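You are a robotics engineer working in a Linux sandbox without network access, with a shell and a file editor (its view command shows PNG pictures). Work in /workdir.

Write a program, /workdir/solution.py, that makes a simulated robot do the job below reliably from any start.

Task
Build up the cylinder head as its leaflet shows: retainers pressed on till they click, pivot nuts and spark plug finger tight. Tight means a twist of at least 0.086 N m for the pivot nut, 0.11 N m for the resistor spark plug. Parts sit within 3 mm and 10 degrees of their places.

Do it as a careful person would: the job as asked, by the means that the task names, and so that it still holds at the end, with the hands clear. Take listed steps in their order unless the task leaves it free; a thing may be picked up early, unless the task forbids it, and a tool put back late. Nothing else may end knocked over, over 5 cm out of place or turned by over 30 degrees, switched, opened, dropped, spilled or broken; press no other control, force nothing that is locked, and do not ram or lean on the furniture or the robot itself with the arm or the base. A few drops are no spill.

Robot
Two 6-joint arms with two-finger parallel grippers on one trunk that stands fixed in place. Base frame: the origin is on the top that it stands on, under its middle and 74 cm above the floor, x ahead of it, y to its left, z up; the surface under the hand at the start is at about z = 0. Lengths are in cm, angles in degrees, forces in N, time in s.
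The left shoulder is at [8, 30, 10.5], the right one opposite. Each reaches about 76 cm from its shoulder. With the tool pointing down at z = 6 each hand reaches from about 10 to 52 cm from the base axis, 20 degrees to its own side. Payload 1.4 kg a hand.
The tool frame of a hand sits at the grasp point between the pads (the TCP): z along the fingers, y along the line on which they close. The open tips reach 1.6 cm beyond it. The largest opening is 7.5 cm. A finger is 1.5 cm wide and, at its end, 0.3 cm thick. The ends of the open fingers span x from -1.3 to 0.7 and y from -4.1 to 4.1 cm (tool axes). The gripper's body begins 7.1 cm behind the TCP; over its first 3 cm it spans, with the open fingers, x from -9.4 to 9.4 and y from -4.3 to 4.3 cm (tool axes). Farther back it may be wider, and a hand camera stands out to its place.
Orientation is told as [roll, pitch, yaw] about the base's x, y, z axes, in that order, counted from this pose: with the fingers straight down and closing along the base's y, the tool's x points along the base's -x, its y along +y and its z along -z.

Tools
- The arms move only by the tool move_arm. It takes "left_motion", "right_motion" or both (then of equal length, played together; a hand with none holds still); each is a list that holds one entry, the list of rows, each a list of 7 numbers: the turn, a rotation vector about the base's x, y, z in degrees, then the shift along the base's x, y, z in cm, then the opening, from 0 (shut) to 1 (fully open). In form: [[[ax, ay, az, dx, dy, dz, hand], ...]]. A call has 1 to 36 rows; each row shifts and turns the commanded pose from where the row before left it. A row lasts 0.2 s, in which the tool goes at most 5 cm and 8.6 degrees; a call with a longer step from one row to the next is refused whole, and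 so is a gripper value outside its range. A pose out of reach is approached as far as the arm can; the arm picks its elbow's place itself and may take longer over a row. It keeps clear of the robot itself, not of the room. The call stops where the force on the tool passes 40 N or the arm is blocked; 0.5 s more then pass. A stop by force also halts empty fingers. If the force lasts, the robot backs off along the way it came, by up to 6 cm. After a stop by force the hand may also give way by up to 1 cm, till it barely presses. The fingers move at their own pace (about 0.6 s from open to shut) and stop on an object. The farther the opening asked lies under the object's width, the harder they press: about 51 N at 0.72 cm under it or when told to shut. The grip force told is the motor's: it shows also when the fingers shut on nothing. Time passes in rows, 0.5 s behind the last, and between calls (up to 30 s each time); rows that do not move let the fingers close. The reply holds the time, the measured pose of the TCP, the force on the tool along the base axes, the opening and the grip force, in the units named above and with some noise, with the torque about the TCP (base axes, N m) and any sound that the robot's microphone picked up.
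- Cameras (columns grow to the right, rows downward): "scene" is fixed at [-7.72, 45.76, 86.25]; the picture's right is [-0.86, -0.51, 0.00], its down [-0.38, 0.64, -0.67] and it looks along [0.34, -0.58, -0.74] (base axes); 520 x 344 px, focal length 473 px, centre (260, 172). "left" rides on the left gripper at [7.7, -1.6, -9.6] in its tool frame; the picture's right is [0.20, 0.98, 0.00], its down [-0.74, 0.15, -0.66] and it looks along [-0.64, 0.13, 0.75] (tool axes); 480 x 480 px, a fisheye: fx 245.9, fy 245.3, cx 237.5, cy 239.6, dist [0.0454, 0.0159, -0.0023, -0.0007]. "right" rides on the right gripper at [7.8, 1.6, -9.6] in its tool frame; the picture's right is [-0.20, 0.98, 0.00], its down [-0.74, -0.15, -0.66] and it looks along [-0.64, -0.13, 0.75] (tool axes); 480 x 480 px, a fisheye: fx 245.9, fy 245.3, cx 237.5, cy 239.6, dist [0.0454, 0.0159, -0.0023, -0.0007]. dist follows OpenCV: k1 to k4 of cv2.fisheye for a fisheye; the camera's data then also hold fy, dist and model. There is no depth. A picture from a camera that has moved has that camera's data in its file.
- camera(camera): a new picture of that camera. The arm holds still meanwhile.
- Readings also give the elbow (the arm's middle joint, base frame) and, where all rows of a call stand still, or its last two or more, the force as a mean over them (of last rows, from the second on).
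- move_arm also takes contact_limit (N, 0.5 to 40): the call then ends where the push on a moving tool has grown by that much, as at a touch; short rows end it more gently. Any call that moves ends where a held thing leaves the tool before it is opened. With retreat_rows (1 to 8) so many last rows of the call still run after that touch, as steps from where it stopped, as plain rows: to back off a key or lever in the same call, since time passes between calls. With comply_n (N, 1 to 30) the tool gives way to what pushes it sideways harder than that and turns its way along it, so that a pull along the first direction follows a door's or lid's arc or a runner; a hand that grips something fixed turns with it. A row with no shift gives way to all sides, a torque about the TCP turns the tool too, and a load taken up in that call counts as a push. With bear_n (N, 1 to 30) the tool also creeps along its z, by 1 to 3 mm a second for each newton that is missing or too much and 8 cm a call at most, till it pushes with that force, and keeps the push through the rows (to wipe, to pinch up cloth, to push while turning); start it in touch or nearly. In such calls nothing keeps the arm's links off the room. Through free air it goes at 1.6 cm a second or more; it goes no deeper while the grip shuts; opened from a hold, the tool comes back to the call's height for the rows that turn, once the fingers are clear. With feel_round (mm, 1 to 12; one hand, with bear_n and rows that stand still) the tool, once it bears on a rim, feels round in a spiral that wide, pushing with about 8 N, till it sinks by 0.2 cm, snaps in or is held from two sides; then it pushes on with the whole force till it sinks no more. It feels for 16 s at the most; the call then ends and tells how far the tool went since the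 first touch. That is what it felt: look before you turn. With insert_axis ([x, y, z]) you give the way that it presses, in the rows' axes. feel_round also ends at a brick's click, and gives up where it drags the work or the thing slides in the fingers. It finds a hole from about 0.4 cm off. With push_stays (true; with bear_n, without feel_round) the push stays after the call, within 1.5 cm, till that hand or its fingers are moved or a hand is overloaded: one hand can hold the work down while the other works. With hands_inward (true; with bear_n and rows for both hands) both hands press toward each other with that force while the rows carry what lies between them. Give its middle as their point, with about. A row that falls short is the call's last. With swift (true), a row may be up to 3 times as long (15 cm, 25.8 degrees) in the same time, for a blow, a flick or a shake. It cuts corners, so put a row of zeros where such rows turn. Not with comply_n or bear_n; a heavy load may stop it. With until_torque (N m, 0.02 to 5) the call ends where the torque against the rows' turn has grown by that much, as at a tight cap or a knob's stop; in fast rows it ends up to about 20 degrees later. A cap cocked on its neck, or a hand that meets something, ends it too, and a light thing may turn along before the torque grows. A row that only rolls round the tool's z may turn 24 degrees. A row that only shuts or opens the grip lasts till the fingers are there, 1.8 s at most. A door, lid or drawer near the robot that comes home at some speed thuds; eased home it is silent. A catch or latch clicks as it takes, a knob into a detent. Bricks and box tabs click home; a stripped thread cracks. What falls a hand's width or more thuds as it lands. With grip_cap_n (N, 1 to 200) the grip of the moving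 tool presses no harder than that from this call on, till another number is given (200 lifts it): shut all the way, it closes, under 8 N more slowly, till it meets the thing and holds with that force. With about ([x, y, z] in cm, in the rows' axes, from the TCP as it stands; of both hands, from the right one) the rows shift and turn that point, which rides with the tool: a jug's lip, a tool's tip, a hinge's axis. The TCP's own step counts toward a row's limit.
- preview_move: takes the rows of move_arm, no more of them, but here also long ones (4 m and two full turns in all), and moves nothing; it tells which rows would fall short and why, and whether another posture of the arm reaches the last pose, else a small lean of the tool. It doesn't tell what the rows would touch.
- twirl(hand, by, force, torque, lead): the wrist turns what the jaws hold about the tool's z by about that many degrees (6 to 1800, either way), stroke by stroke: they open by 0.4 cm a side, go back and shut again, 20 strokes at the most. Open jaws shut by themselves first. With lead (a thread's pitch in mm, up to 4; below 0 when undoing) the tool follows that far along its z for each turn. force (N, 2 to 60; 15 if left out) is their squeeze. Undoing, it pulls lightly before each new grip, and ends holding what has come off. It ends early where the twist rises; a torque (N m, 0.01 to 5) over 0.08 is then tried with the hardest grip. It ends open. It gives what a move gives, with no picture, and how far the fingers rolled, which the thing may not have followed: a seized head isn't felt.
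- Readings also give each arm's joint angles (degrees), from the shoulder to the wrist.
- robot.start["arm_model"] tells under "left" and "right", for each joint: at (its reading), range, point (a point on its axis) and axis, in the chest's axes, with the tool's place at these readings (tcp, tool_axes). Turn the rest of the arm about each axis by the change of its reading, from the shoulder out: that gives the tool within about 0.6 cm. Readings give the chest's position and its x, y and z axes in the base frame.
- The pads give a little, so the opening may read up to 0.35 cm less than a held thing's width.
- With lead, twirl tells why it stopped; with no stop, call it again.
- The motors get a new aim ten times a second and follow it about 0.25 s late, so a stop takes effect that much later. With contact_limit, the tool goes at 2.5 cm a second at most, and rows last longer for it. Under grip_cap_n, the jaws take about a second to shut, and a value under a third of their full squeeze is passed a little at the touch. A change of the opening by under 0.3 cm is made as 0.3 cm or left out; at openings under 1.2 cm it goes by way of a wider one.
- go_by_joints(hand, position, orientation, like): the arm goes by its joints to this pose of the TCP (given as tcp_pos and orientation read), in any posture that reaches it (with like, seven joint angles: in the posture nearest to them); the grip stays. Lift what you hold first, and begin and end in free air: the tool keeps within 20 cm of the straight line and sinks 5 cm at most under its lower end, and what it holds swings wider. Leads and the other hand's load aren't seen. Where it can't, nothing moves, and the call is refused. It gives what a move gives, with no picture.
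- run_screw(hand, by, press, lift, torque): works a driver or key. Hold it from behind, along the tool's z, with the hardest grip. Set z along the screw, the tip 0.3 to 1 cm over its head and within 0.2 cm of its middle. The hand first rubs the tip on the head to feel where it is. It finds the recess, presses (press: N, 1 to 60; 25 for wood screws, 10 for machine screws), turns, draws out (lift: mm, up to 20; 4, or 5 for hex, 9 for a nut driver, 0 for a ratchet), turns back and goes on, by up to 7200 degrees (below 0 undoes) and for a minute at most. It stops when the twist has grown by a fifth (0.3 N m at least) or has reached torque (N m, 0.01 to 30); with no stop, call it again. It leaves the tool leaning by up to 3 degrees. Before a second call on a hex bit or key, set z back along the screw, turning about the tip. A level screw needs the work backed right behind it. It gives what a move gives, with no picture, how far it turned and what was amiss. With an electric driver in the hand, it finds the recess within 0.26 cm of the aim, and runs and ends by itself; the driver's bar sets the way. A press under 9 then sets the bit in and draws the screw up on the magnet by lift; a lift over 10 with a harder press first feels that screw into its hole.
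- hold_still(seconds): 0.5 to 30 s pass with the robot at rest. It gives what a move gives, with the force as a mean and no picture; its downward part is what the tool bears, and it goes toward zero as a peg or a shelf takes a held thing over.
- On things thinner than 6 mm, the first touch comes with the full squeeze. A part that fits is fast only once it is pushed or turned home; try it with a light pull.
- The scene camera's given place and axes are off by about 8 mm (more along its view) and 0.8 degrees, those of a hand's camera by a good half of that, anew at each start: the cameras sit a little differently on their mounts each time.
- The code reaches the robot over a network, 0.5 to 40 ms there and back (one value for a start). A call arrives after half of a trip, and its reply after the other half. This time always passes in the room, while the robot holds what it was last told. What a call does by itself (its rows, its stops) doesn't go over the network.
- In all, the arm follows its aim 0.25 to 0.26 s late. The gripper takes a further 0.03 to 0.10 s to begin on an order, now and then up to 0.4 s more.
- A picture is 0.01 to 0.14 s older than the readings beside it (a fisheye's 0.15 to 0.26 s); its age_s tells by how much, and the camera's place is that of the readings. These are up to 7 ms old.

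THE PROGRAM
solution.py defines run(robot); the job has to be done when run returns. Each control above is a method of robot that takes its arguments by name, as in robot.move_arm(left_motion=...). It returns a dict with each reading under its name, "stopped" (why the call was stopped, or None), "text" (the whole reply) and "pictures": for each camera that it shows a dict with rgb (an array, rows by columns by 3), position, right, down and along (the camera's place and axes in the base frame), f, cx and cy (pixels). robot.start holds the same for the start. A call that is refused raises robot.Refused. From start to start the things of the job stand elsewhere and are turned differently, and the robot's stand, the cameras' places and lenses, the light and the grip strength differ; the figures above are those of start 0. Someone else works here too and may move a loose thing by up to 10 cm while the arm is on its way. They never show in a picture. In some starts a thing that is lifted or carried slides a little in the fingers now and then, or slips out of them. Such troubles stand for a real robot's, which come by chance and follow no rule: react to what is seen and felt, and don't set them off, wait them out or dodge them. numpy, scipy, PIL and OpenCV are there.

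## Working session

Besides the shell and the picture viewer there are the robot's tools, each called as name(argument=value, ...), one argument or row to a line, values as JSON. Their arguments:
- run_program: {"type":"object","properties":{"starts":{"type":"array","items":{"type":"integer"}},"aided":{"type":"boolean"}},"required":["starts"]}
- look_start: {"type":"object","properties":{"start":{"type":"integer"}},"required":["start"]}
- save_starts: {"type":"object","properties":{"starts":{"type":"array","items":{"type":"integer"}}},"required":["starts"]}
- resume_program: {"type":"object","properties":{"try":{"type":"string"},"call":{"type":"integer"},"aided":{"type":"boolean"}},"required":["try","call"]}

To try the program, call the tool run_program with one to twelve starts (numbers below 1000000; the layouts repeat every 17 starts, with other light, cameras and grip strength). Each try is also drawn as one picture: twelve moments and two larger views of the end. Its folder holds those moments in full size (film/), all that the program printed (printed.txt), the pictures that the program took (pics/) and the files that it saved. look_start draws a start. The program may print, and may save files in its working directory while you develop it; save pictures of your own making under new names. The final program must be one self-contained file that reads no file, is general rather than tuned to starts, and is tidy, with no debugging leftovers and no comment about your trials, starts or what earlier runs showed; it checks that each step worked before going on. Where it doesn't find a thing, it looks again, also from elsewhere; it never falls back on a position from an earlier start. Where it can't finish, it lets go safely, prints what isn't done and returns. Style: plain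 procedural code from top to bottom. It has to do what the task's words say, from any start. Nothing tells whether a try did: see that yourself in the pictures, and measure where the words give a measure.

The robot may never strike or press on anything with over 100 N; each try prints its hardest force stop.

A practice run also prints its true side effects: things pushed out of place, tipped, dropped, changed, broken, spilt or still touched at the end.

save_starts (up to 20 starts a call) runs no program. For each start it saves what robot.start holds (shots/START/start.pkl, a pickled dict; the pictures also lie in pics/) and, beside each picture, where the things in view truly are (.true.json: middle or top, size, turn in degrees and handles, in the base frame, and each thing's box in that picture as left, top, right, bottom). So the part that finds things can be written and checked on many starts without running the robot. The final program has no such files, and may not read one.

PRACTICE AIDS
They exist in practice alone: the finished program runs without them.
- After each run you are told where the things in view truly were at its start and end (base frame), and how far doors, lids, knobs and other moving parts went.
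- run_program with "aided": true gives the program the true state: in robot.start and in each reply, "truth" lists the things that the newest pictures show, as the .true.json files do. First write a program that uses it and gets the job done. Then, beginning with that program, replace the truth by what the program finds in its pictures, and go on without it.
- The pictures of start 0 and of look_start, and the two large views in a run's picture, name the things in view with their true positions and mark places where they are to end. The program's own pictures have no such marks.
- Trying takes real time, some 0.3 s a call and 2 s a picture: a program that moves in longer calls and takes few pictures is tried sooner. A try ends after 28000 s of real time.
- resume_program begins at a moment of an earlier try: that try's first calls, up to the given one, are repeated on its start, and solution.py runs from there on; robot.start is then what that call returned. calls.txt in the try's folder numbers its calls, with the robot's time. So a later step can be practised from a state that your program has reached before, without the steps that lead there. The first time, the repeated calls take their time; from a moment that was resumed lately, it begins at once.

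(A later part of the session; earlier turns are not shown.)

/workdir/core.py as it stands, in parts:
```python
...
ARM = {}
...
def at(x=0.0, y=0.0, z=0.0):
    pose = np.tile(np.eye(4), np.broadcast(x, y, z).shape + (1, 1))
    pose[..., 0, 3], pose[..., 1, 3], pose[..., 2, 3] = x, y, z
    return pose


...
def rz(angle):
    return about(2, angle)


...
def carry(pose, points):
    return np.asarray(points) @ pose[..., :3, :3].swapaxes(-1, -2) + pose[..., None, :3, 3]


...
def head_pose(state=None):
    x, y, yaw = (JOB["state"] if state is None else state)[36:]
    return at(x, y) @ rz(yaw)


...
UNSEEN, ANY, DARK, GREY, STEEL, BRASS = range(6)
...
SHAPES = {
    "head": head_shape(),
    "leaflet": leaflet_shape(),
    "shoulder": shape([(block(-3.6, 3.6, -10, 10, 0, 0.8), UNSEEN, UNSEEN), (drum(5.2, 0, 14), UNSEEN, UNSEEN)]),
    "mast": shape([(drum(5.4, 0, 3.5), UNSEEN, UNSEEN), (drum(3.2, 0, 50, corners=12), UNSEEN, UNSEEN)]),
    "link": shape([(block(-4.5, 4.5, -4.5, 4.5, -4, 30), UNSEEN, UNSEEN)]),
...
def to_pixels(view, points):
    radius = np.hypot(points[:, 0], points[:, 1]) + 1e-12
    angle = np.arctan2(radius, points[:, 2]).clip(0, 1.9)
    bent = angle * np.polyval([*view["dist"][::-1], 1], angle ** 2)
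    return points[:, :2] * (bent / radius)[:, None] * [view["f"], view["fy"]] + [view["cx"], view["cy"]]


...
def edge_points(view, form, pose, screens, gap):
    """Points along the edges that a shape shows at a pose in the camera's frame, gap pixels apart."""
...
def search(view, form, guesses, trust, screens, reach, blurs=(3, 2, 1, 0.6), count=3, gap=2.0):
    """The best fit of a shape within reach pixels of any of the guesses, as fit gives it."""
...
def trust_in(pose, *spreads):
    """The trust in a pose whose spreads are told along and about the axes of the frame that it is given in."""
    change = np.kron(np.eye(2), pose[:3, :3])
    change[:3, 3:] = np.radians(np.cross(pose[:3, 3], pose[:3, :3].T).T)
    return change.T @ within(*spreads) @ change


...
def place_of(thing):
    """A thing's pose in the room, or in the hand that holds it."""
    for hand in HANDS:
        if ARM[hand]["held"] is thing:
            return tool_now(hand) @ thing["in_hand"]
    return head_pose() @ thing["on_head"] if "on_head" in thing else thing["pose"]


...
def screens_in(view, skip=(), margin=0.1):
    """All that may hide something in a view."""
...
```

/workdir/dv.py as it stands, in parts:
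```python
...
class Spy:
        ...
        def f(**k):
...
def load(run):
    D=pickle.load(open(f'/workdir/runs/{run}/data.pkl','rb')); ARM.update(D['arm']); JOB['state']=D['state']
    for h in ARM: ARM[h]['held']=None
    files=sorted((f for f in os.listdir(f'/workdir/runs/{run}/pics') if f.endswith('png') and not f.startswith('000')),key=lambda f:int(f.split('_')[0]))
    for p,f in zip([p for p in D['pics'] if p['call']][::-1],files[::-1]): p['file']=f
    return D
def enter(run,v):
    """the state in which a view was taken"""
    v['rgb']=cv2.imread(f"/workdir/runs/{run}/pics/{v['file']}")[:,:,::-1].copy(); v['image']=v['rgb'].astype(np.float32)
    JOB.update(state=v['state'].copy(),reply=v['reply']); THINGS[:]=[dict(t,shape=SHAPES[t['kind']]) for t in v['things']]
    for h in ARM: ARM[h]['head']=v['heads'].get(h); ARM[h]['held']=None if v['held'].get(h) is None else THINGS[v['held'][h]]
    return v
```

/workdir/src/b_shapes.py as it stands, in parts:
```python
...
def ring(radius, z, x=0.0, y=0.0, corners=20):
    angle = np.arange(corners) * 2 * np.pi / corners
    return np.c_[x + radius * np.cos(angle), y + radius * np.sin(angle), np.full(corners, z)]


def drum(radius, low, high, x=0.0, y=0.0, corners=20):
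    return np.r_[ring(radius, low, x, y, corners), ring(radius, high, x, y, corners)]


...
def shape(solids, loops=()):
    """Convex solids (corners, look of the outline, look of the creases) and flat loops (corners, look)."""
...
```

View /workdir/v/a.png

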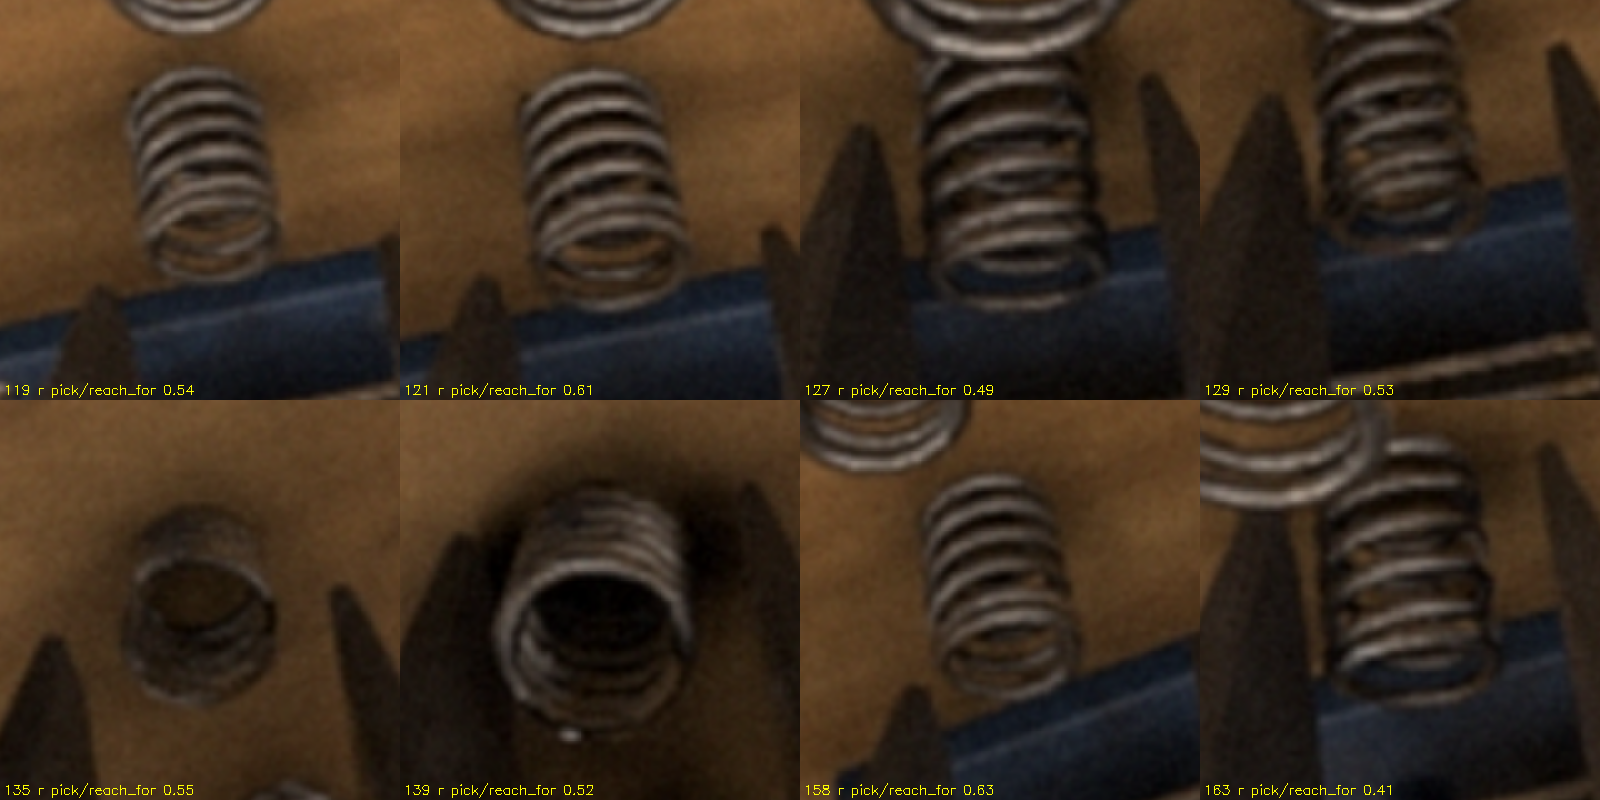

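```bash
cd /workdir && for s in 7 9 12 1; do echo == $s; awk '/=== step 1 /,/=== step 3 /' runs/029_start$s/log.txt | grep -E "locate|pick |pass_gates" | cut -c1-190 | head -14; done
```

```text
== 7
[111] pick left spring 29 -> True F [0.7, -0.8, -0.2] w 2.0 T[38.2, 41.3, 4.9] y-158.0 t0 z[3.4, 6.4] 
[117]   locate left True -> [-2.23 -2.17 14.03] tilt [-2.61 -0.2 ] s 0.71 0.47 ih [-0.21  0.   -0.28 -2.76] F [-0.6, 1.0, -1.5] w 2.0 T[34.8, 13.9, 15.4] y-171.0 t0 z[13.9, 16.9] 
[123]   locate left True -> [-2.39 -2.03 12.42] tilt [-3.82  0.05] s 0.71 0.48 ih [-0.11  0.    0.   -6.6 ] F [1.5, -0.5, 1.5] w 2.0 T[34.5, 14.0, 14.1] y-171.0 t2 z[12.6, 15.7] 
[127]   locate left True -> [-2.39 -2.06 12.78] tilt [-0.14 -0.81] s 0.70 0.53 ih [-0.19  0.04 -0.06 -6.8 ] F [0.0, -1.4, -0.1] w 2.0 T[34.6, 13.9, 14.4] y-171.0 t6 z[12.8, 16.1] 
[132]   locate left True -> [-2.46 -2.11 12.81] tilt [-2.45  0.35] s 0.69 0.56 ih [-0.08  0.04  0.01 -9.28] F [1.3, -1.7, -0.5] w 2.0 T[34.5, 13.9, 14.5] y-171.0 t7 z[12.9, 16.2] 
[135]   locate left True -> [-2.37 -2.1  11.25] tilt [-3.25  0.09] s 0.69 0.57 ih [ -0.14   0.04   0.07 -10.29] F [1.9, -0.3, 1.3] w 2.0 T[34.5, 13.9, 13.0] y-171.0 t7 z[11.4, 14.7] 
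[138]   locate left True -> [-2.15 -2.18  8.33] tilt [-4.4  0.6] s 0.74 0.44 ih [ -0.23  -0.03   0.06 -10.89] F [1.4, -0.5, 1.5] w 2.0 T[34.6, 13.9, 10.1] y-171.0 t6 z[8.5, 11.7] 
[138]  pass_gates left [-2.5  -2.1   8.45] True -> True  
[152] pick left spring 352 -> True F [-1.7, -0.1, -0.6] w 2.0 T[20.0, 15.6, 5.0] y-160.0 t1 z[3.5, 6.5] 
[158]   locate left True -> [-2.24  2.09 13.55] tilt [-3.51 -0.21] s 0.79 0.55 ih [ 0.03  0.03  0.19 -3.43] F [-1.3, 1.0, -1.2] w 2.0 T[34.5, 18.1, 15.3] y-84.0 t0 z[13.8, 16.8] 
[164]   locate left True -> [-2.51  2.22 12.98] tilt [-4.17  0.15] s 0.79 0.54 ih [ 0.26  0.02 -0.04 -7.71] F [1.6, -0.4, 1.1] w 2.0 T[34.5, 18.2, 14.5] y-83.0 t4 z[12.9, 16.1] 
[169]   locate left True -> [-2.45  2.04 12.89] tilt [-1.7  -0.28] s 0.79 0.50 ih [ 0.28 -0.   -0.07 -9.43] F [2.5, -0.4, 1.1] w 2.0 T[34.6, 18.0, 14.4] y-84.0 t8 z[12.7, 16.1] 
[174]   locate left True -> [-2.43  2.06 12.87] tilt [-3.41 -0.64] s 0.77 0.54 ih [  0.35  -0.04  -0.05 -12.85] F [2.8, -0.3, 1.1] w 2.0 T[34.6, 18.0, 14.4] y-84.0 t10 z[12.7, 16.1] 
[187]   locate left True -> [-2.51  2.28 11.1 ] tilt [-0.03  0.28] s 0.70 0.41 ih [  0.26   0.03   0.1  -12.82] F [1.7, -0.3, 1.1] w 2.0 T[34.5, 18.2, 12.8] y-84.0 t13 z[11.1, 14.5] 
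== 9
[190] pick right spring 461 -> True F [0.2, -0.2, -1.2] w 2.01 T[44.8, -13.6, 4.7] y-8.0 t0 z[3.2, 6.2] 
[196]   locate right True -> [-2.68 -1.9  14.15] tilt [ 1.01 -0.43] s 0.77 0.56 ih [ 0.15  0.05 -0.26  1.22] F [-2.1, -1.5, -1.4] w 2.01 T[34.4, -6.0, 15.6] y-23.0 t1 z[14.0, 17.1] 
[201]   locate right True -> [-2.15 -1.94 12.39] tilt [-15.37  -0.42] s 0.75 0.51 ih [  0.32  -0.01   0.27 -14.41] F [1.6, 2.0, -0.4] w 2.01 T[34.4, -5.9, 14.2] y-22.0 t1 z[12.7, 15.8] 
[213]   locate right True -> [-1.5  -1.2  13.04] tilt [-4.23 -2.1 ] s 0.77 0.51 ih [  0.39   0.04   0.08 -15.25] F [-0.3, 0.2, -0.5] w 2.01 T[35.5, -5.3, 14.7] y-23.0 t11 z[13.0, 16.5] 
[225]   locate right True -> [-1.29 -0.73 12.83] tilt [-3.9  -2.56] s 0.75 0.59 ih [  0.34   0.06   0.18 -15.36] F [-0.6, -0.5, -0.6] w 2.01 T[35.7, -4.8, 14.6] y-23.0 t12 z[12.9, 16.3] 
[238]   locate right True -> [-1.7  -0.89 11.89] tilt [-2.34 -3.34] s 0.77 0.63 ih [  0.43   0.02  -0.02 -14.98] F [1.7, 2.0, 3.5] w 2.01 T[35.4, -5.0, 13.5] y-23.0 t13 z[11.8, 15.2] 
[238]  pass_gates right [-2.5  -2.1   8.45] True -> False  
[257] pick right spring 803 -> True F [-0.4, -0.7, -0.7] w 1.98 T[24.2, -41.7, 4.9] y-10.0 t0 z[3.4, 6.4] 
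[263]   locate right True -> [-2.62 -2.12 13.89] tilt [-0.96 -0.01] s 0.77 0.50 ih [-0.02  0.03  0.02 -0.8 ] F [-1.0, -1.9, -2.0] w 1.98 T[34.3, -6.1, 15.4] y50.0 t1 z[13.9, 16.9] 
[267]   locate right True -> [-2.76 -1.92 12.71] tilt [0.31 0.31] s 0.77 0.42 ih [ 0.06 -0.02  0.03 -1.  ] F [1.3, 2.3, 1.2] w 1.98 T[34.3, -5.9, 14.2] y51.0 t1 z[12.7, 15.7] 
[271]   locate right True -> [-2.45 -2.13 12.75] tilt [-0.7   0.08] s 0.76 0.43 ih [ 0.06 -0.04  0.07 -1.78] F [1.5, 1.8, 0.5] w 1.98 T[34.5, -6.1, 14.3] y50.0 t1 z[12.8, 15.9] 
[274]   locate right True -> [-2.35 -2.02 11.33] tilt [-1.14  0.19] s 0.77 0.47 ih [ 0.02  0.01 -0.   -2.35] F [1.6, 1.6, 0.5] w 1.98 T[34.6, -6.0, 12.8] y50.0 t1 z[11.3, 14.4] 
[277]   locate right True -> [-2.37 -2.1   8.31] tilt [-1.77  0.04] s 0.75 0.56 ih [ 0.1   0.04  0.18 -2.76] F [1.5, 1.9, 2.6] w 1.98 T[34.6, -6.1, 10.0] y50.0 t1 z[8.5, 11.6] 
[277]  pass_gates right [-2.5  -2.1   8.45] True -> True  
== 12
[146] pick right spring 515 -> True F [0.2, 0.4, -0.9] w 2.02 T[19.0, -9.3, 5.1] y117.0 t1 z[3.6, 6.6] 
[152]   locate right True -> [-2.33 -2.18 13.78] tilt [ 0.46 -0.17] s 0.76 0.51 ih [ 0.    0.04 -0.    0.37] F [0.3, -0.5, 0.1] w 2.02 T[34.7, -16.2, 15.3] y56.0 t1 z[13.8, 16.8] 
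[156]   locate right True -> [-2.37 -2.14 12.51] tilt [-2.81  0.54] s 0.76 0.50 ih [ 0.04  0.03  0.19 -2.69] F [-0.2, 0.0, -0.2] w 2.02 T[34.5, -16.2, 14.3] y57.0 t1 z[12.7, 15.8] 
[162]   locate right True -> [-2.65 -2.09 13.16] tilt [ 3.06 -0.31] s 0.77 0.50 ih [-0.    0.03 -0.    0.46] F [0.2, 0.0, -0.4] w 2.02 T[34.4, -16.2, 14.7] y57.0 t3 z[13.1, 16.2] 
[169]   locate right True -> [-2.48 -2.28 12.78] tilt [0.26 0.03] s 0.75 0.53 ih [-0.01  0.03  0.04  0.6 ] F [1.2, 0.9, 0.0] w 2.02 T[34.5, -16.3, 14.3] y57.0 t0 z[12.8, 15.8] 
[177]   locate right True -> [-2.52 -2.19 11.33] tilt [-1.12  0.34] s 0.75 0.58 ih [-0.    0.    0.04 -0.73] F [0.0, -0.1, -0.1] w 2.02 T[34.4, -16.2, 12.9] y57.0 t0 z[11.4, 14.4] 
[180]   locate right True -> [-2.38 -2.11  8.21] tilt [-1.48  0.14] s 0.75 0.56 ih [ 0.02  0.04  0.27 -0.86] F [1.3, 1.8, 2.5] w 2.02 T[34.5, -16.1, 10.0] y57.0 t1 z[8.5, 11.5] 
[180]  pass_gates right [-2.5  -2.1   8.45] True -> True  
[197] pick right spring 500 -> False F [-0.7, -1.6, -0.5] w 3.31 T[46.3, 7.4, 1.5] y156.0 t0 z[0.0, 3.0] 
[209] pick right spring 482 -> False F [-1.0, -1.5, -1.1] w 3.31 T[46.3, 7.4, 1.5] y156.0 t0 z[0.0, 3.0] 
[222] pick right spring 499 -> True F [0.5, 1.0, 0.4] w 2.02 T[46.5, 7.3, 5.2] y155.0 t0 z[3.7, 6.7] 
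[228]   locate right True -> [-2.05  1.97 13.3 ] tilt [-5.47 -0.92] s 0.74 0.41 ih [-0.1   0.02  0.47 -5.73] F [2.2, 0.8, 1.3] w 2.02 T[35.0, -12.0, 14.7] y124.0 t0 z[13.2, 16.2] 
[232]   locate right True -> [-2.42  2.28 12.56] tilt [-1.24 -0.51] s 0.76 0.41 ih [-0.13 -0.02  0.71 -6.87] F [1.5, 0.8, 0.8] w 2.02 T[34.6, -11.8, 14.2] y125.0 t5 z[12.6, 15.8] 
[237]   locate right True -> [-2.6   1.98 12.94] tilt [-0.76 -0.32] s 0.76 0.47 ih [-0.03 -0.02  0.51 -7.78] F [1.9, 1.2, 0.6] w 2.02 T[34.6, -12.0, 14.4] y125.0 t6 z[12.7, 16.0] 
== 1
[120] pick left spring 371 -> True F [0.2, -0.2, -1.2] w 1.97 T[21.6, 8.4, 4.8] y169.0 t0 z[3.3, 6.3] 
[126]   locate left True -> [-2.32 -2.2  13.9 ] tilt [ 1.08 -0.57] s 0.75 0.57 ih [-0.31  0.03 -0.13  0.99] F [-1.4, 1.2, -0.3] w 1.97 T[34.7, 13.8, 15.3] y-131.0 t0 z[13.7, 16.8] 
[130]   locate left True -> [-2.21 -1.88 12.69] tilt [-2.58 -0.25] s 0.77 0.52 ih [-0.31  0.01  0.02 -1.54] F [0.8, -1.2, 1.8] w 1.97 T[34.7, 14.1, 14.2] y-131.0 t1 z[12.7, 15.7] 
[135]   locate left True -> [-2.55 -2.1  12.81] tilt [ 3.   -0.22] s 0.74 0.53 ih [-0.35  0.02 -0.01  1.41] F [1.8, -0.4, 0.3] w 1.97 T[34.5, 13.9, 14.3] y-131.0 t2 z[12.7, 15.8] 
[137]   locate left True -> [-2.58 -2.1  12.81] tilt [ 4.76 -0.27] s 0.74 0.54 ih [-0.38  0.02  0.02  3.19] F [1.8, -0.4, 0.3] w 1.97 T[34.5, 13.9, 14.3] y-131.0 t2 z[12.7, 15.8] 
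[144]   locate left True -> [-2.52 -2.11 11.42] tilt [2.19 0.51] s 0.77 0.52 ih [-0.38  0.01  0.04  5.32] F [2.1, -0.2, 1.4] w 1.97 T[34.4, 13.9, 12.9] y-131.0 t3 z[11.3, 14.5] 
[147]   locate left True -> [-1.81 -2.08  8.08] tilt [-9.25  0.43] s 0.77 0.78 ih [-0.54  0.07  0.55 -5.93] F [1.8, 0.2, 2.5] w 1.97 T[34.4, 13.9, 10.1] y-131.0 t4 z[8.5, 11.7] 
[147]  pass_gates left [-2.5  -2.1   8.45] True -> False  
[150]   locate left True -> [-2.19 -2.19 13.65] tilt [-7.07  0.35] s 0.75 0.54 ih [-0.16  0.08  0.54 -3.57] F [-1.7, 1.1, -0.9] w 1.97 T[34.5, 13.8, 15.7] y-131.0 t4 z[14.1, 17.3] 
[154]   locate left True -> [-2.53 -2.12 12.44] tilt [ 1.32 -0.02] s 0.73 0.44 ih [-0.13  0.06  0.81 -2.48] F [1.9, 0.3, 0.7] w 1.97 T[34.4, 13.8, 14.8] y-131.0 t4 z[13.2, 16.4] 
[160]   locate left True -> [-2.6  -2.14 13.75] tilt [ 2.52 -0.08] s 0.75 0.59 ih [-0.26  0.04  0.1   0.01] F [-0.1, 0.4, -0.2] w 1.97 T[34.4, 13.8, 15.0] y-134.0 t2 z[13.5, 16.6] 
[164]   locate left True -> [-2.57 -2.12 12.73] tilt [1.88 0.07] s 0.74 0.53 ih [-0.32  0.06  0.16  1.67] F [1.6, -0.6, 1.3] w 1.97 T[34.4, 13.9, 14.1] y-133.0 t1 z[12.6, 15.6] 
[171]   locate left True -> [-2.42 -2.2  11.21] tilt [-0.68  0.1 ] s 0.73 0.50 ih [-0.35  0.06  0.23  0.6 ] F [1.8, -0.5, 1.8] w 1.97 T[34.4, 13.7, 12.7] y-134.0 t2 z[11.1, 14.2] 
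[174]   locate left True -> [-1.93 -2.14  8.44] tilt [-2.07  0.19] s 0.76 0.52 ih [-0.76  0.    0.48 -0.3 ] F [2.1, -0.9, 3.4] w 1.97 T[34.4, 13.9, 10.1] y-134.0 t3 z[8.5, 11.6] 
```

```bash
cd /workdir && cat > crop.py <<'EOF'
"""crop.py kind R cols run:call[,call] ... -> v/a.png, bare crops centred on the kind's fit"""
from dv import *
kind,R,cols=sys.argv[1],int(sys.argv[2]),int(sys.argv[3]); I=[]; S=1600//max(cols,4) if cols<=4 else 1600//cols
for a in sys.argv[4:]:
    run,calls=a.split(':'); D=load(run)
    for v in D['pics']:
        if v['call'] in eval(calls+','):
            enter(run,v); f=[f for f in v['fits'] if f[0]==kind]
            if not f: continue
            c=to_pixels(v,carry(f[-1][1],[SHAPES[kind]['middle']]))[0].clip(R,480-R).astype(int)
            im=v['rgb'][c[1]-R:c[1]+R,c[0]-R:c[0]+R,::-1].astype(np.float32); im=(255*(im/np.percentile(im,99.5)).clip(0,1)**.8).astype(np.uint8)
            im=cv2.resize(im,(S,S),interpolation=cv2.INTER_CUBIC); k=S/2/R
            if not os.environ.get('BARE'):
                for p in edge_points(v,SHAPES[kind],f[-1][1],[],2.5)['pixels']: cv2.circle(im,tuple(((p-c+R+.5)*k-.5).round().astype(int).tolist()),1,(0,0,255),-1)
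            cv2.putText(im,f"{run[4:]} {v['call']} {v['hand'][0]} {f[-1][2]:.2f}",(3,S-6),0,.45,(0,255,255),1); I.append(im)
I+=[0*I[0]]*(-len(I)%cols)
cv2.imwrite('/workdir/v/a.png',np.vstack([np.hstack(I[k:k+cols]) for k in range(0,len(I),cols)]))
EOF
rm -f v/a.png; BARE=1 python3 crop.py spring 40 4 029_start7:116,117,157,158 029_start12:151,152 029_start1:125,126
```

```text
(no output)
```

View /workdir/v/a.png

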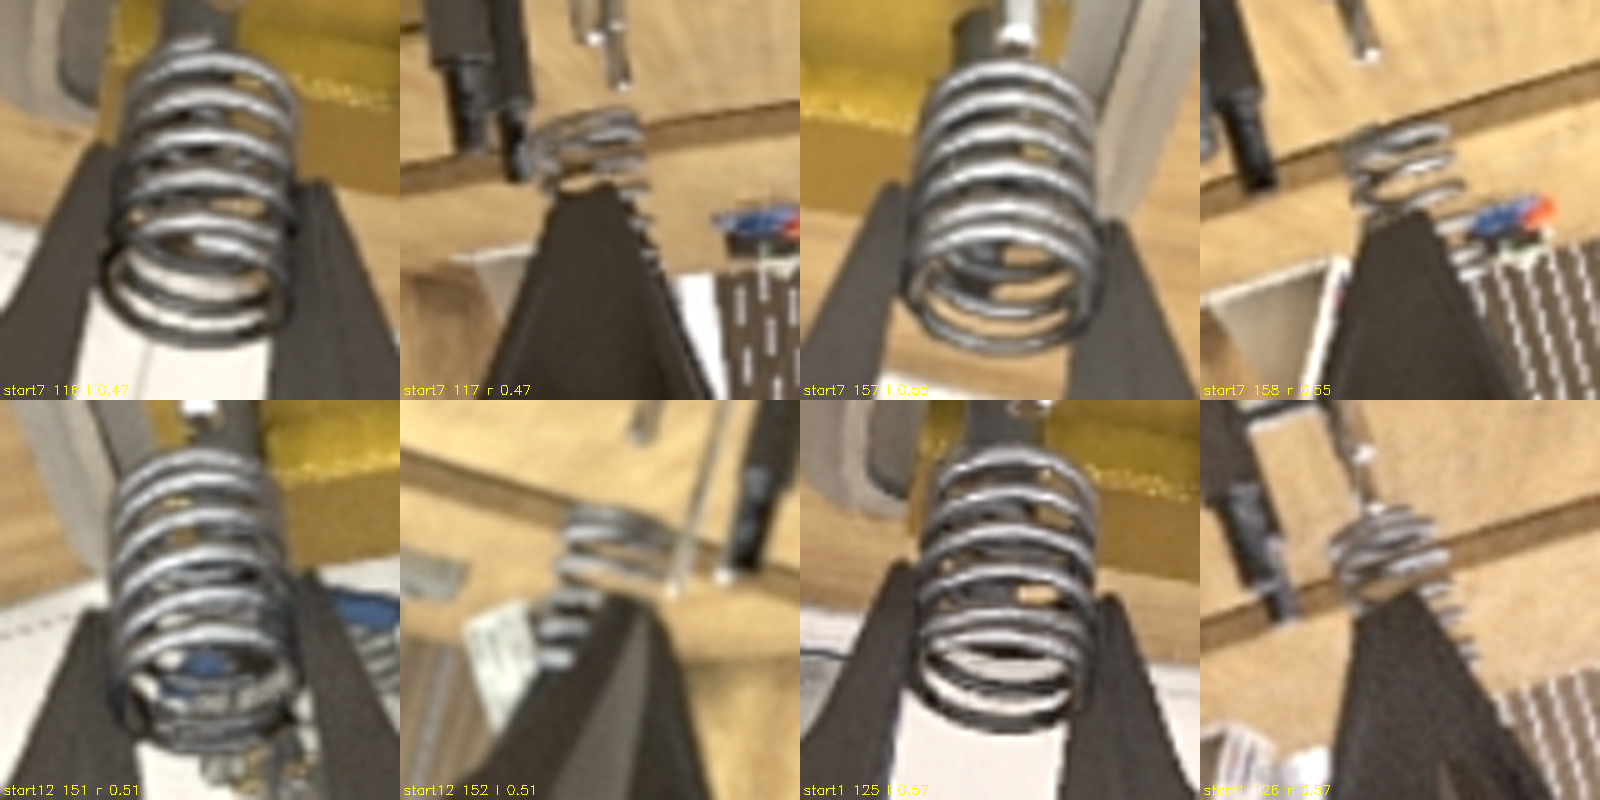

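```bash
cd /workdir && cat > t_spring.py <<'EOF'
from dv import *
import glob
def head_true(D):
    T=[t for t in D['pics'][0]['truth'] if t['name']=='push rod']
    for p in D['pics']:
        T=[t for t in p['truth'] or [] if t['name']=='push rod']
        if len(T)==2: return (np.mean([t['centre'] for t in T],axis=0)[:2]-[4.1,-17.9]).round()
S=[]
for run in sorted(glob.glob('runs/029_*')):
    run=run[5:]
    try: D=load(run)
    except Exception as e: print(run,e); continue
    H=head_true(D); P=D['pics']
    for i,v in enumerate(P):
        k=v['held'].get(v['hand'])
        if k is not None and v['things'][k]['kind']=='spring' and v['tag'].endswith('locate'):
            hf=[f for f in v['fits'] if f[0]=='head']
            enter(run,v); t=ARM[v['hand']]['held']; guess=carry(inv(head_pose())@place_of(t),[[0,0,1.5]])[0]
            T=[t for t in v['truth'] if t['name']=='valve spring']
            if not hf or not T: continue
            T=min(T,key=lambda t:norm(np.array(t['centre'])-np.r_[H,0]-guess))
            c=np.array(T['centre'])-np.r_[H,0]
            if T['tilt']<=2 and norm(c-guess)<1.5:
                S.append(dict(run=run,view={k:x for k,x in v.items() if k!='image'},head=hf[-1][1],c=c,yaw=T['yaw'],arm={h:{k:x for k,x in ARM[h].items() if k not in('held',)} for h in ARM},screens=screens_in(v,[t])[:1],gripped=t['gripped']))
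print(len(S)); pickle.dump(S,open('springs.pkl','wb'))
EOF
OMP_NUM_THREADS=1 python3 t_spring.py
cat > t_spring2.py <<'EOF'
from dv import *
S=pickle.load(open('springs.pkl','rb'))
def V(look,loops=(),r=1.02,lo=.05,hi=2.95): return shape([(drum(r,lo,hi),look,UNSEEN)],loops)
M={'grey':V(GREY),'any':V(ANY),'steel':V(STEEL),
 'any+out':V(ANY,[(ring(1.0,2.951),ANY)],1.02),
 'any+in':V(ANY,[(ring(.78,2.951),ANY)]),
 'any0':V(ANY,(),1.03,0,3),
 'any1':V(ANY,(),1.05,.05,2.95),
 'round':shape([(np.r_[drum(1.04,.13,2.87),drum(.98,.02,2.98)],ANY,UNSEEN)],[(ring(.77,2.98),ANY)]),
}
for name,form in M.items():
    E=[];sc=[]
    for s in S:
        v=s['view']; v['image']=v['rgb'].astype(np.float32); true=s['head']@at(*s['c'])@at(z=-1.5); m=v['mount']
        ih=m@true; ih[:3,:3]=s['gripped'][:3,:3]; ih[:3,3]=(m@s['head']@at(*s['c']))[:3,3]-1.5*ih[:3,2]
        for dx in (-.4,.4):
            g=inv(m)@at(dx)@ih
            pose,score,_=search(v,form,[g],trust_in(ih,.5,.06,.005,.1,.1,.1),s['screens'],10,gap=1.5)
            E.append((m@pose-ih)[:3,3]); sc.append(score)
    E=np.array(E); print(name,'x med',np.median(E[:,0]).round(2),'pcts',np.percentile(E[:,0],[2,10,90,98]),'score',np.percentile(sc,[5,50]))
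EOF
OMP_NUM_THREADS=1 python3 t_spring2.py
```

```text
134
grey x med -0.01 pcts [-0.88 -0.53  0.44  0.6 ] score [0.33 0.46]
any x med -0.02 pcts [-1.17 -0.69  0.46  0.76] score [0.53 0.64]
steel x med 0.01 pcts [-0.95 -0.52  0.29  0.42] score [0.49 0.57]
any+out x med 0.23 pcts [-0.52 -0.28  0.56  0.98] score [0.57 0.65]
any+in x med 0.29 pcts [-0.53 -0.14  0.53  0.72] score [0.56 0.63]
any0 x med -0.07 pcts [-1.27 -0.82  0.48  0.81] score [0.52 0.63]
any1 x med -0.05 pcts [-1.21 -0.8   0.57  0.94] score [0.5  0.62]
round x med 0.31 pcts [-0.53 -0.18  0.58  0.94] score [0.55 0.62]
```

```bash
cd /workdir && cat > t_spring3.py <<'EOF'
from dv import *
S=pickle.load(open('springs.pkl','rb'))
th,z=np.meshgrid(np.radians(np.arange(0,360,1.)),np.arange(3.4,-.4,-.02))
acc=np.zeros(th.shape); W=np.zeros(th.shape)
for s in S:
    v=s['view']; im=v['rgb'].astype(np.float32); im=im[...,2]; P=s['head']@at(*s['c'])@at(z=-1.5)@rz(s['yaw'])
    pts=np.stack([.9*np.cos(th),.9*np.sin(th),z],-1).reshape(-1,3); eye=inv(P)[:3,3]
    face=(np.cos(th)*eye[0]+np.sin(th)*eye[1])/norm(eye[:2])
    px=to_pixels(v,carry(P,pts)).reshape(*th.shape,2).astype(np.float32); t=cv2.remap(im,px,None,cv2.INTER_CUBIC)
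    w=(face>.6)*1.; m=t[(w>0)&(z>0)&(z<3)]; acc+=w*(t-m.mean())/m.std(); W+=w
a=acc/np.maximum(W,1); a=((a+1.5)/3*255).clip(0,255).astype(np.uint8); a=cv2.cvtColor(cv2.resize(np.hstack([a,a]),None,fx=2,fy=3),cv2.COLOR_GRAY2BGR)
for k in np.arange(0,3.1,.5): y=int((3.4-k)/.02*3); cv2.line(a,(0,y),(15,y),(0,0,255)); cv2.putText(a,str(k),(18,y+4),0,.4,(0,0,255))
for k in range(0,720,90): cv2.putText(a,str(k%360),(k*2,12),0,.4,(0,0,255))
cv2.imwrite('v/a.png',a); print(W[90,::30])
EOF
rm -f v/a.png; OMP_NUM_THREADS=1 python3 t_spring3.py
```

```text
[15.  4. 27. 78. 77. 72. 15. 33. 39. 47. 31. 22.]
```

View /workdir/v/a.png

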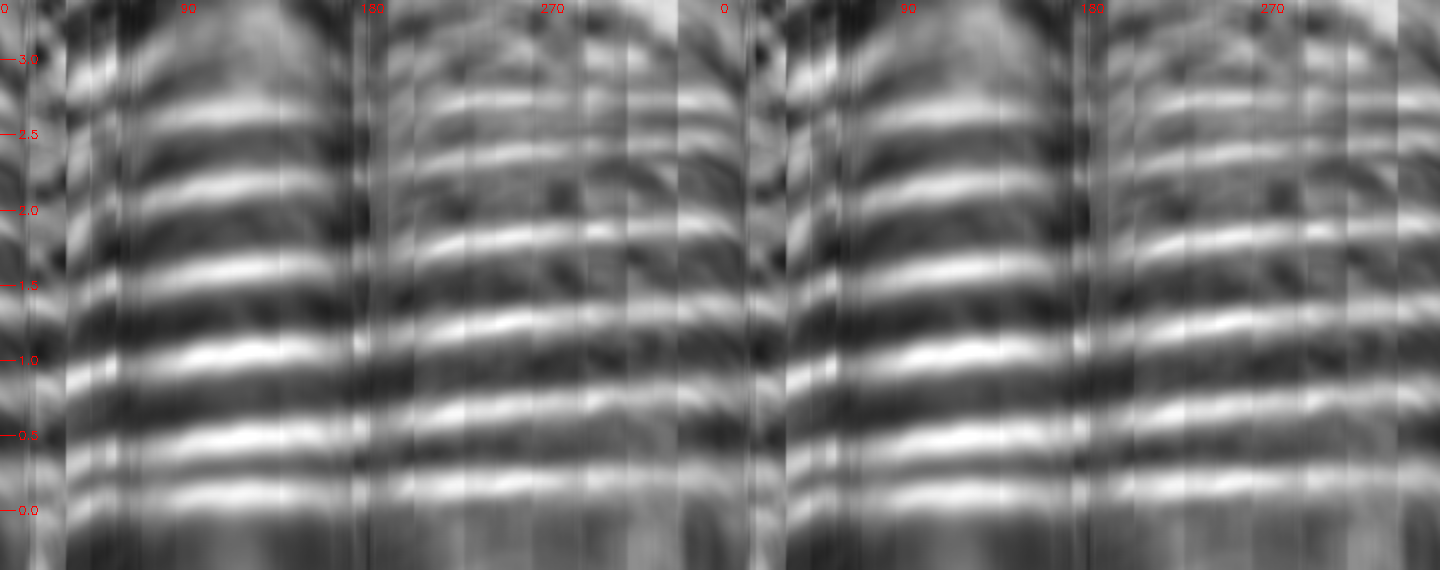

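```bash
cd /workdir && cat > first.py <<'EOF'
import re,glob,sys
for f in sorted(glob.glob(f'runs/{sys.argv[1]}_*/log.txt')):
    out=[];want=None
    for l in open(f):
        m=re.search(r'\] +pick (\w+) (\w+) \d+ -> True.* t(\d+) z',l)
        if m: want=m
        m=re.search(r'locate .* ih \[([^\]]*)\].* t(\d+) z',l)
        if m and want:
            x,y,z,a=map(float,m[1].split()); 
            if want[2]!='spring' and (abs(x)>.2 or abs(z)>.2 or abs(a)>3): out.append(f"{want[2]}({x:.1f},{z:.1f},{a:.0f})")
            else: out.append('.')
            want=None
        if 'heard' in l and 'snap' not in l: out.append('<'+l.split('heard:')[1][:20].strip()+'>')
    print(f.split('/')[1],' '.join(out))
EOF
python3 first.py 029; for s in 0 1 2 3 4 5 6 7 9 10 11 12; do echo $s $(grep -il "slid\|slip" runs/029_start$s/printed.txt runs/029_start$s/calls.txt); done | tr '\n' ' '; cat runs/029_start4/printed.txt | head -20 | cut -c1-300
```

```text
029_start0 .
029_start1 . . . .
029_start10 . .
029_start11 . . . . .
029_start12 . . . . . . . rod(-0.2,0.2,2) rocker(-0.2,0.2,-0) . . nut(-0.0,0.0,-5) .
029_start2 . . . . . . rod(0.4,-0.1,-2) rocker(-0.1,0.2,1) . . nut(-0.2,0.2,5)
029_start3 
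029_start4 . . . . . . rod(0.1,-0.3,2) <thud']> .
029_start5 . . . . . . rod(-0.2,-0.1,2) . rocker(-0.2,0.3,0) rocker(-0.0,0.2,6)
029_start6 . . .
029_start7 . . . . . rod(0.2,-0.1,-1) . rocker(-0.2,0.4,1) . nut(-0.1,0.1,4) nut(-0.3,-0.0,0) plug(-0.2,0.5,2)
029_start9 guide(-0.1,0.3,1) . . . . . . . retainer(0.1,-0.0,5) rod(-0.3,0.0,2) rod(0.2,0.1,1) . . . nut(-0.0,0.0,-5) .
0 1 2 3 4 5 6 7 9 10 11 12 [38]   see_head right 15 -> False score 0.53 
[43] find_head -> <13> [36.46 -3.98 -0.32] [array([63.43, -3.48])]  (6s)
[43] find_stand <13> -> True [array([ 40.45, -24.04]), array([ 40.47, -19.64])] T[41.1, -19.7, 6.1] y-90.0 t2 z[0.4, 11.9] T[41.1, -24.1, 6.1] y-90.0 t2 z[0.4, 11.9] (7s)
[66]    ! move_arm survey/next_view/travel ["left hand out of reach, approached as far as the arm can: row 1 (row 1: the arm would meet the robot's body; short by 0.4 cm and 1.0 degrees)"]
[67]   travel left [-3.31 15.28 11.12] 7.50 -> False NO WAY 
[67]   travel left [ 14.37 -11.31   8.82] 7.50 -> False NO WAY 
[80] survey {} [36.46 -3.98  0.  ] <13> -> None 
      plug [19.75 -1.5   0.97] 1.65 T[20.4, -1.6, 0.9] y-104.0 t92 z[-0.1, 2.0]
      spring [38.43  6.7   1.5 ] 1.69 T[38.9, 6.6, 1.5] y72.0 t0 z[0.0, 3.0]
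      retainer [39.89 14.64  0.45] 1.74 T[40.4, 14.7, 0.5] y40.0 t0 z[0.0, 0.9]
      retainer [ 19.45 -16.02   0.45] 1.75 T[20.2, -16.2, 0.5] y-61.0 t0 z[0.0, 0.9]
      rocker [45.78 -9.51  0.85] 1.70 T[46.5, -9.3, 0.9] y110.0 t0 z[0.0, 1.7]
      nut [ 46.17 -30.42   0.75] 1.60 T[46.6, -30.5, 0.8] y166.0 t90 z[0.0, 1.5]
      nut [ 35.89 -33.61   0.75] 1.73 T[36.6, -33.5, 0.8] y-53.0 t90 z[0.0, 1.5]
      spring [31.9 26.3  1.5] 1.64 T[32.6, 25.9, 1.5] y100.0 t0 z[0.0, 3.0]
      guide [47.31  3.13  0.8 ] 1.73 T[48.0, 3.0, 0.8] y86.0 t0 z[0.0, 1.7]
      rocker [25.77 10.23  0.85] 1.67 T[26.3, 9.9, 0.9] y-66.0 t0 z[0.0, 1.7] (24s)
=== step 0 guide (0, 0) call 80 t 226.7 cpu 37
[80] choose_move guide (0,0) -> (15.51,left,183,[14.    6.96  0.  ]) at [47.31  3.13  0.8 ] lean 5 tilt 0 w 2.1 
[83]   see_on_table left guide 25 -> True 0.72 [47.46  3.19  0.81] 
```

```bash
cd /workdir && awk '/=== step 6 /,/=== step 7 /' runs/029_start4/log.txt | cut -c1-220 | head -24; grep -c . runs/029_start3/log.txt; cut -c1-250 runs/029_start3/log.txt | head -20
```

```text
=== step 6 rod (2.0, 2.1) call 657 t 1092.2 cpu 81
[657] choose_move rod (2.00,2.10) -> (5.50,right,446,None) at [ 40.64 -24.     6.17] lean 30 tilt 0 w 0.6 
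[660]   see_on_table right rod 25 -> False 0.23 [ 40.64 -24.     6.17] T[33.9, -18.8, 0.3] y108.0 t90 z[-0.1, 0.7] 
[661] pick right rod 446 -> False F [0.9, 0.2, -0.2] w 1.77 T[33.9, -18.8, 0.3] y108.0 t90 z[-0.1, 0.7] 
[661] choose_move rod (2.00,2.10) -> (5.51,right,464,None) at [ 40.64 -24.     6.17] lean 30 tilt 0 w 0.6 
[663]   see_on_table right rod 25 -> False 0.22 [ 40.64 -24.     6.17] T[33.9, -18.8, 0.3] y108.0 t90 z[-0.1, 0.7] 
[664] pick right rod 464 -> False F [-0.3, 0.2, 1.0] w 1.77 T[33.9, -18.8, 0.3] y108.0 t90 z[-0.1, 0.7] 
[664] choose_move rod (2.00,2.10) -> (5.51,right,860,None) at [ 40.64 -24.     6.17] lean 30 tilt 0 w 0.6 
[666]   see_on_table right rod 25 -> False 0.24 [ 40.64 -24.     6.17] T[33.9, -18.8, 0.3] y108.0 t90 z[-0.1, 0.7] 
[667] pick right rod 860 -> False F [0.2, -1.2, -0.3] w 1.77 T[33.9, -18.8, 0.3] y108.0 t90 z[-0.1, 0.7] 
[667] choose_move rod (2.00,2.10) -> (5.52,right,482,None) at [ 40.64 -24.     6.17] lean 30 tilt 0 w 0.6 
[669]   see_on_table right rod 25 -> False 0.22 [ 40.64 -24.     6.17] T[33.9, -18.8, 0.3] y108.0 t90 z[-0.1, 0.7] 
[670] pick right rod 482 -> False F [0.2, -0.6, 0.5] w 1.77 T[33.9, -18.8, 0.3] y108.0 t90 z[-0.1, 0.7] 
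[670] choose_move rod (2.00,2.10) -> (5.53,right,842,None) at [ 40.64 -24.     6.17] lean 30 tilt 0 w 0.6 
[672]   see_on_table right rod 25 -> False 0.29 [ 40.64 -24.     6.17] T[33.9, -18.8, 0.3] y108.0 t90 z[-0.1, 0.7] 
[673] pick right rod 842 -> False F [-1.4, -0.6, -0.4] w 1.77 T[33.9, -18.8, 0.3] y108.0 t90 z[-0.1, 0.7] 
[673] choose_move rod (2.00,2.10) -> (5.54,right,500,None) at [ 40.64 -24.     6.17] lean 30 tilt 0 w 0.6 
[675]   see_on_table right rod 25 -> False 0.25 [ 40.64 -24.     6.17] T[33.9, -18.8, 0.3] y108.0 t90 z[-0.1, 0.7] 
[676] pick right rod 500 -> False F [0.1, -0.3, 1.1] w 1.77 T[33.9, -18.8, 0.3] y108.0 t90 z[-0.1, 0.7] 
[676] choose_move rod (2.00,2.10) -> (5.57,right,824,None) at [ 40.64 -24.     6.17] lean 30 tilt 0 w 0.6 
[679]   see_on_table right rod 25 -> False 0.28 [ 40.64 -24.     6.17] T[33.9, -18.8, 0.3] y108.0 t90 z[-0.1, 0.7] 
[680] pick right rod 824 -> False F [-0.7, 0.6, 0.8] w 1.77 T[33.9, -18.8, 0.3] y108.0 t90 z[-0.1, 0.7] 
[680] choose_move rod (2.00,2.10) -> (5.58,right,518,None) at [ 40.64 -24.     6.17] lean 30 tilt 0 w 0.6 
[683]   see_on_table right rod 25 -> False 0.40 [ 40.64 -24.     6.17] T[33.9, -18.8, 0.3] y108.0 t90 z[-0.1, 0.7] 
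5
[41] find_head -> None [27.64 -9.42 -0.56] [array([ 54.32, -12.48])] T[54.2, -12.2, 13.3] y-97.0 t0 z[0.0, 26.5] (8s)
[41] empty_hand left -> [21.43 48.6  24.19]  
[41] empty_hand right -> [ 25.26 -13.1   26.85]  
Not done: push rod guide, valve spring, valve spring, spring retainer, spring retainer, push rod, push rod, rocker arm, rocker arm, pivot nut, pivot nut, spark plug
END calls 42 pics 19 t 77.0 cpu 9
```

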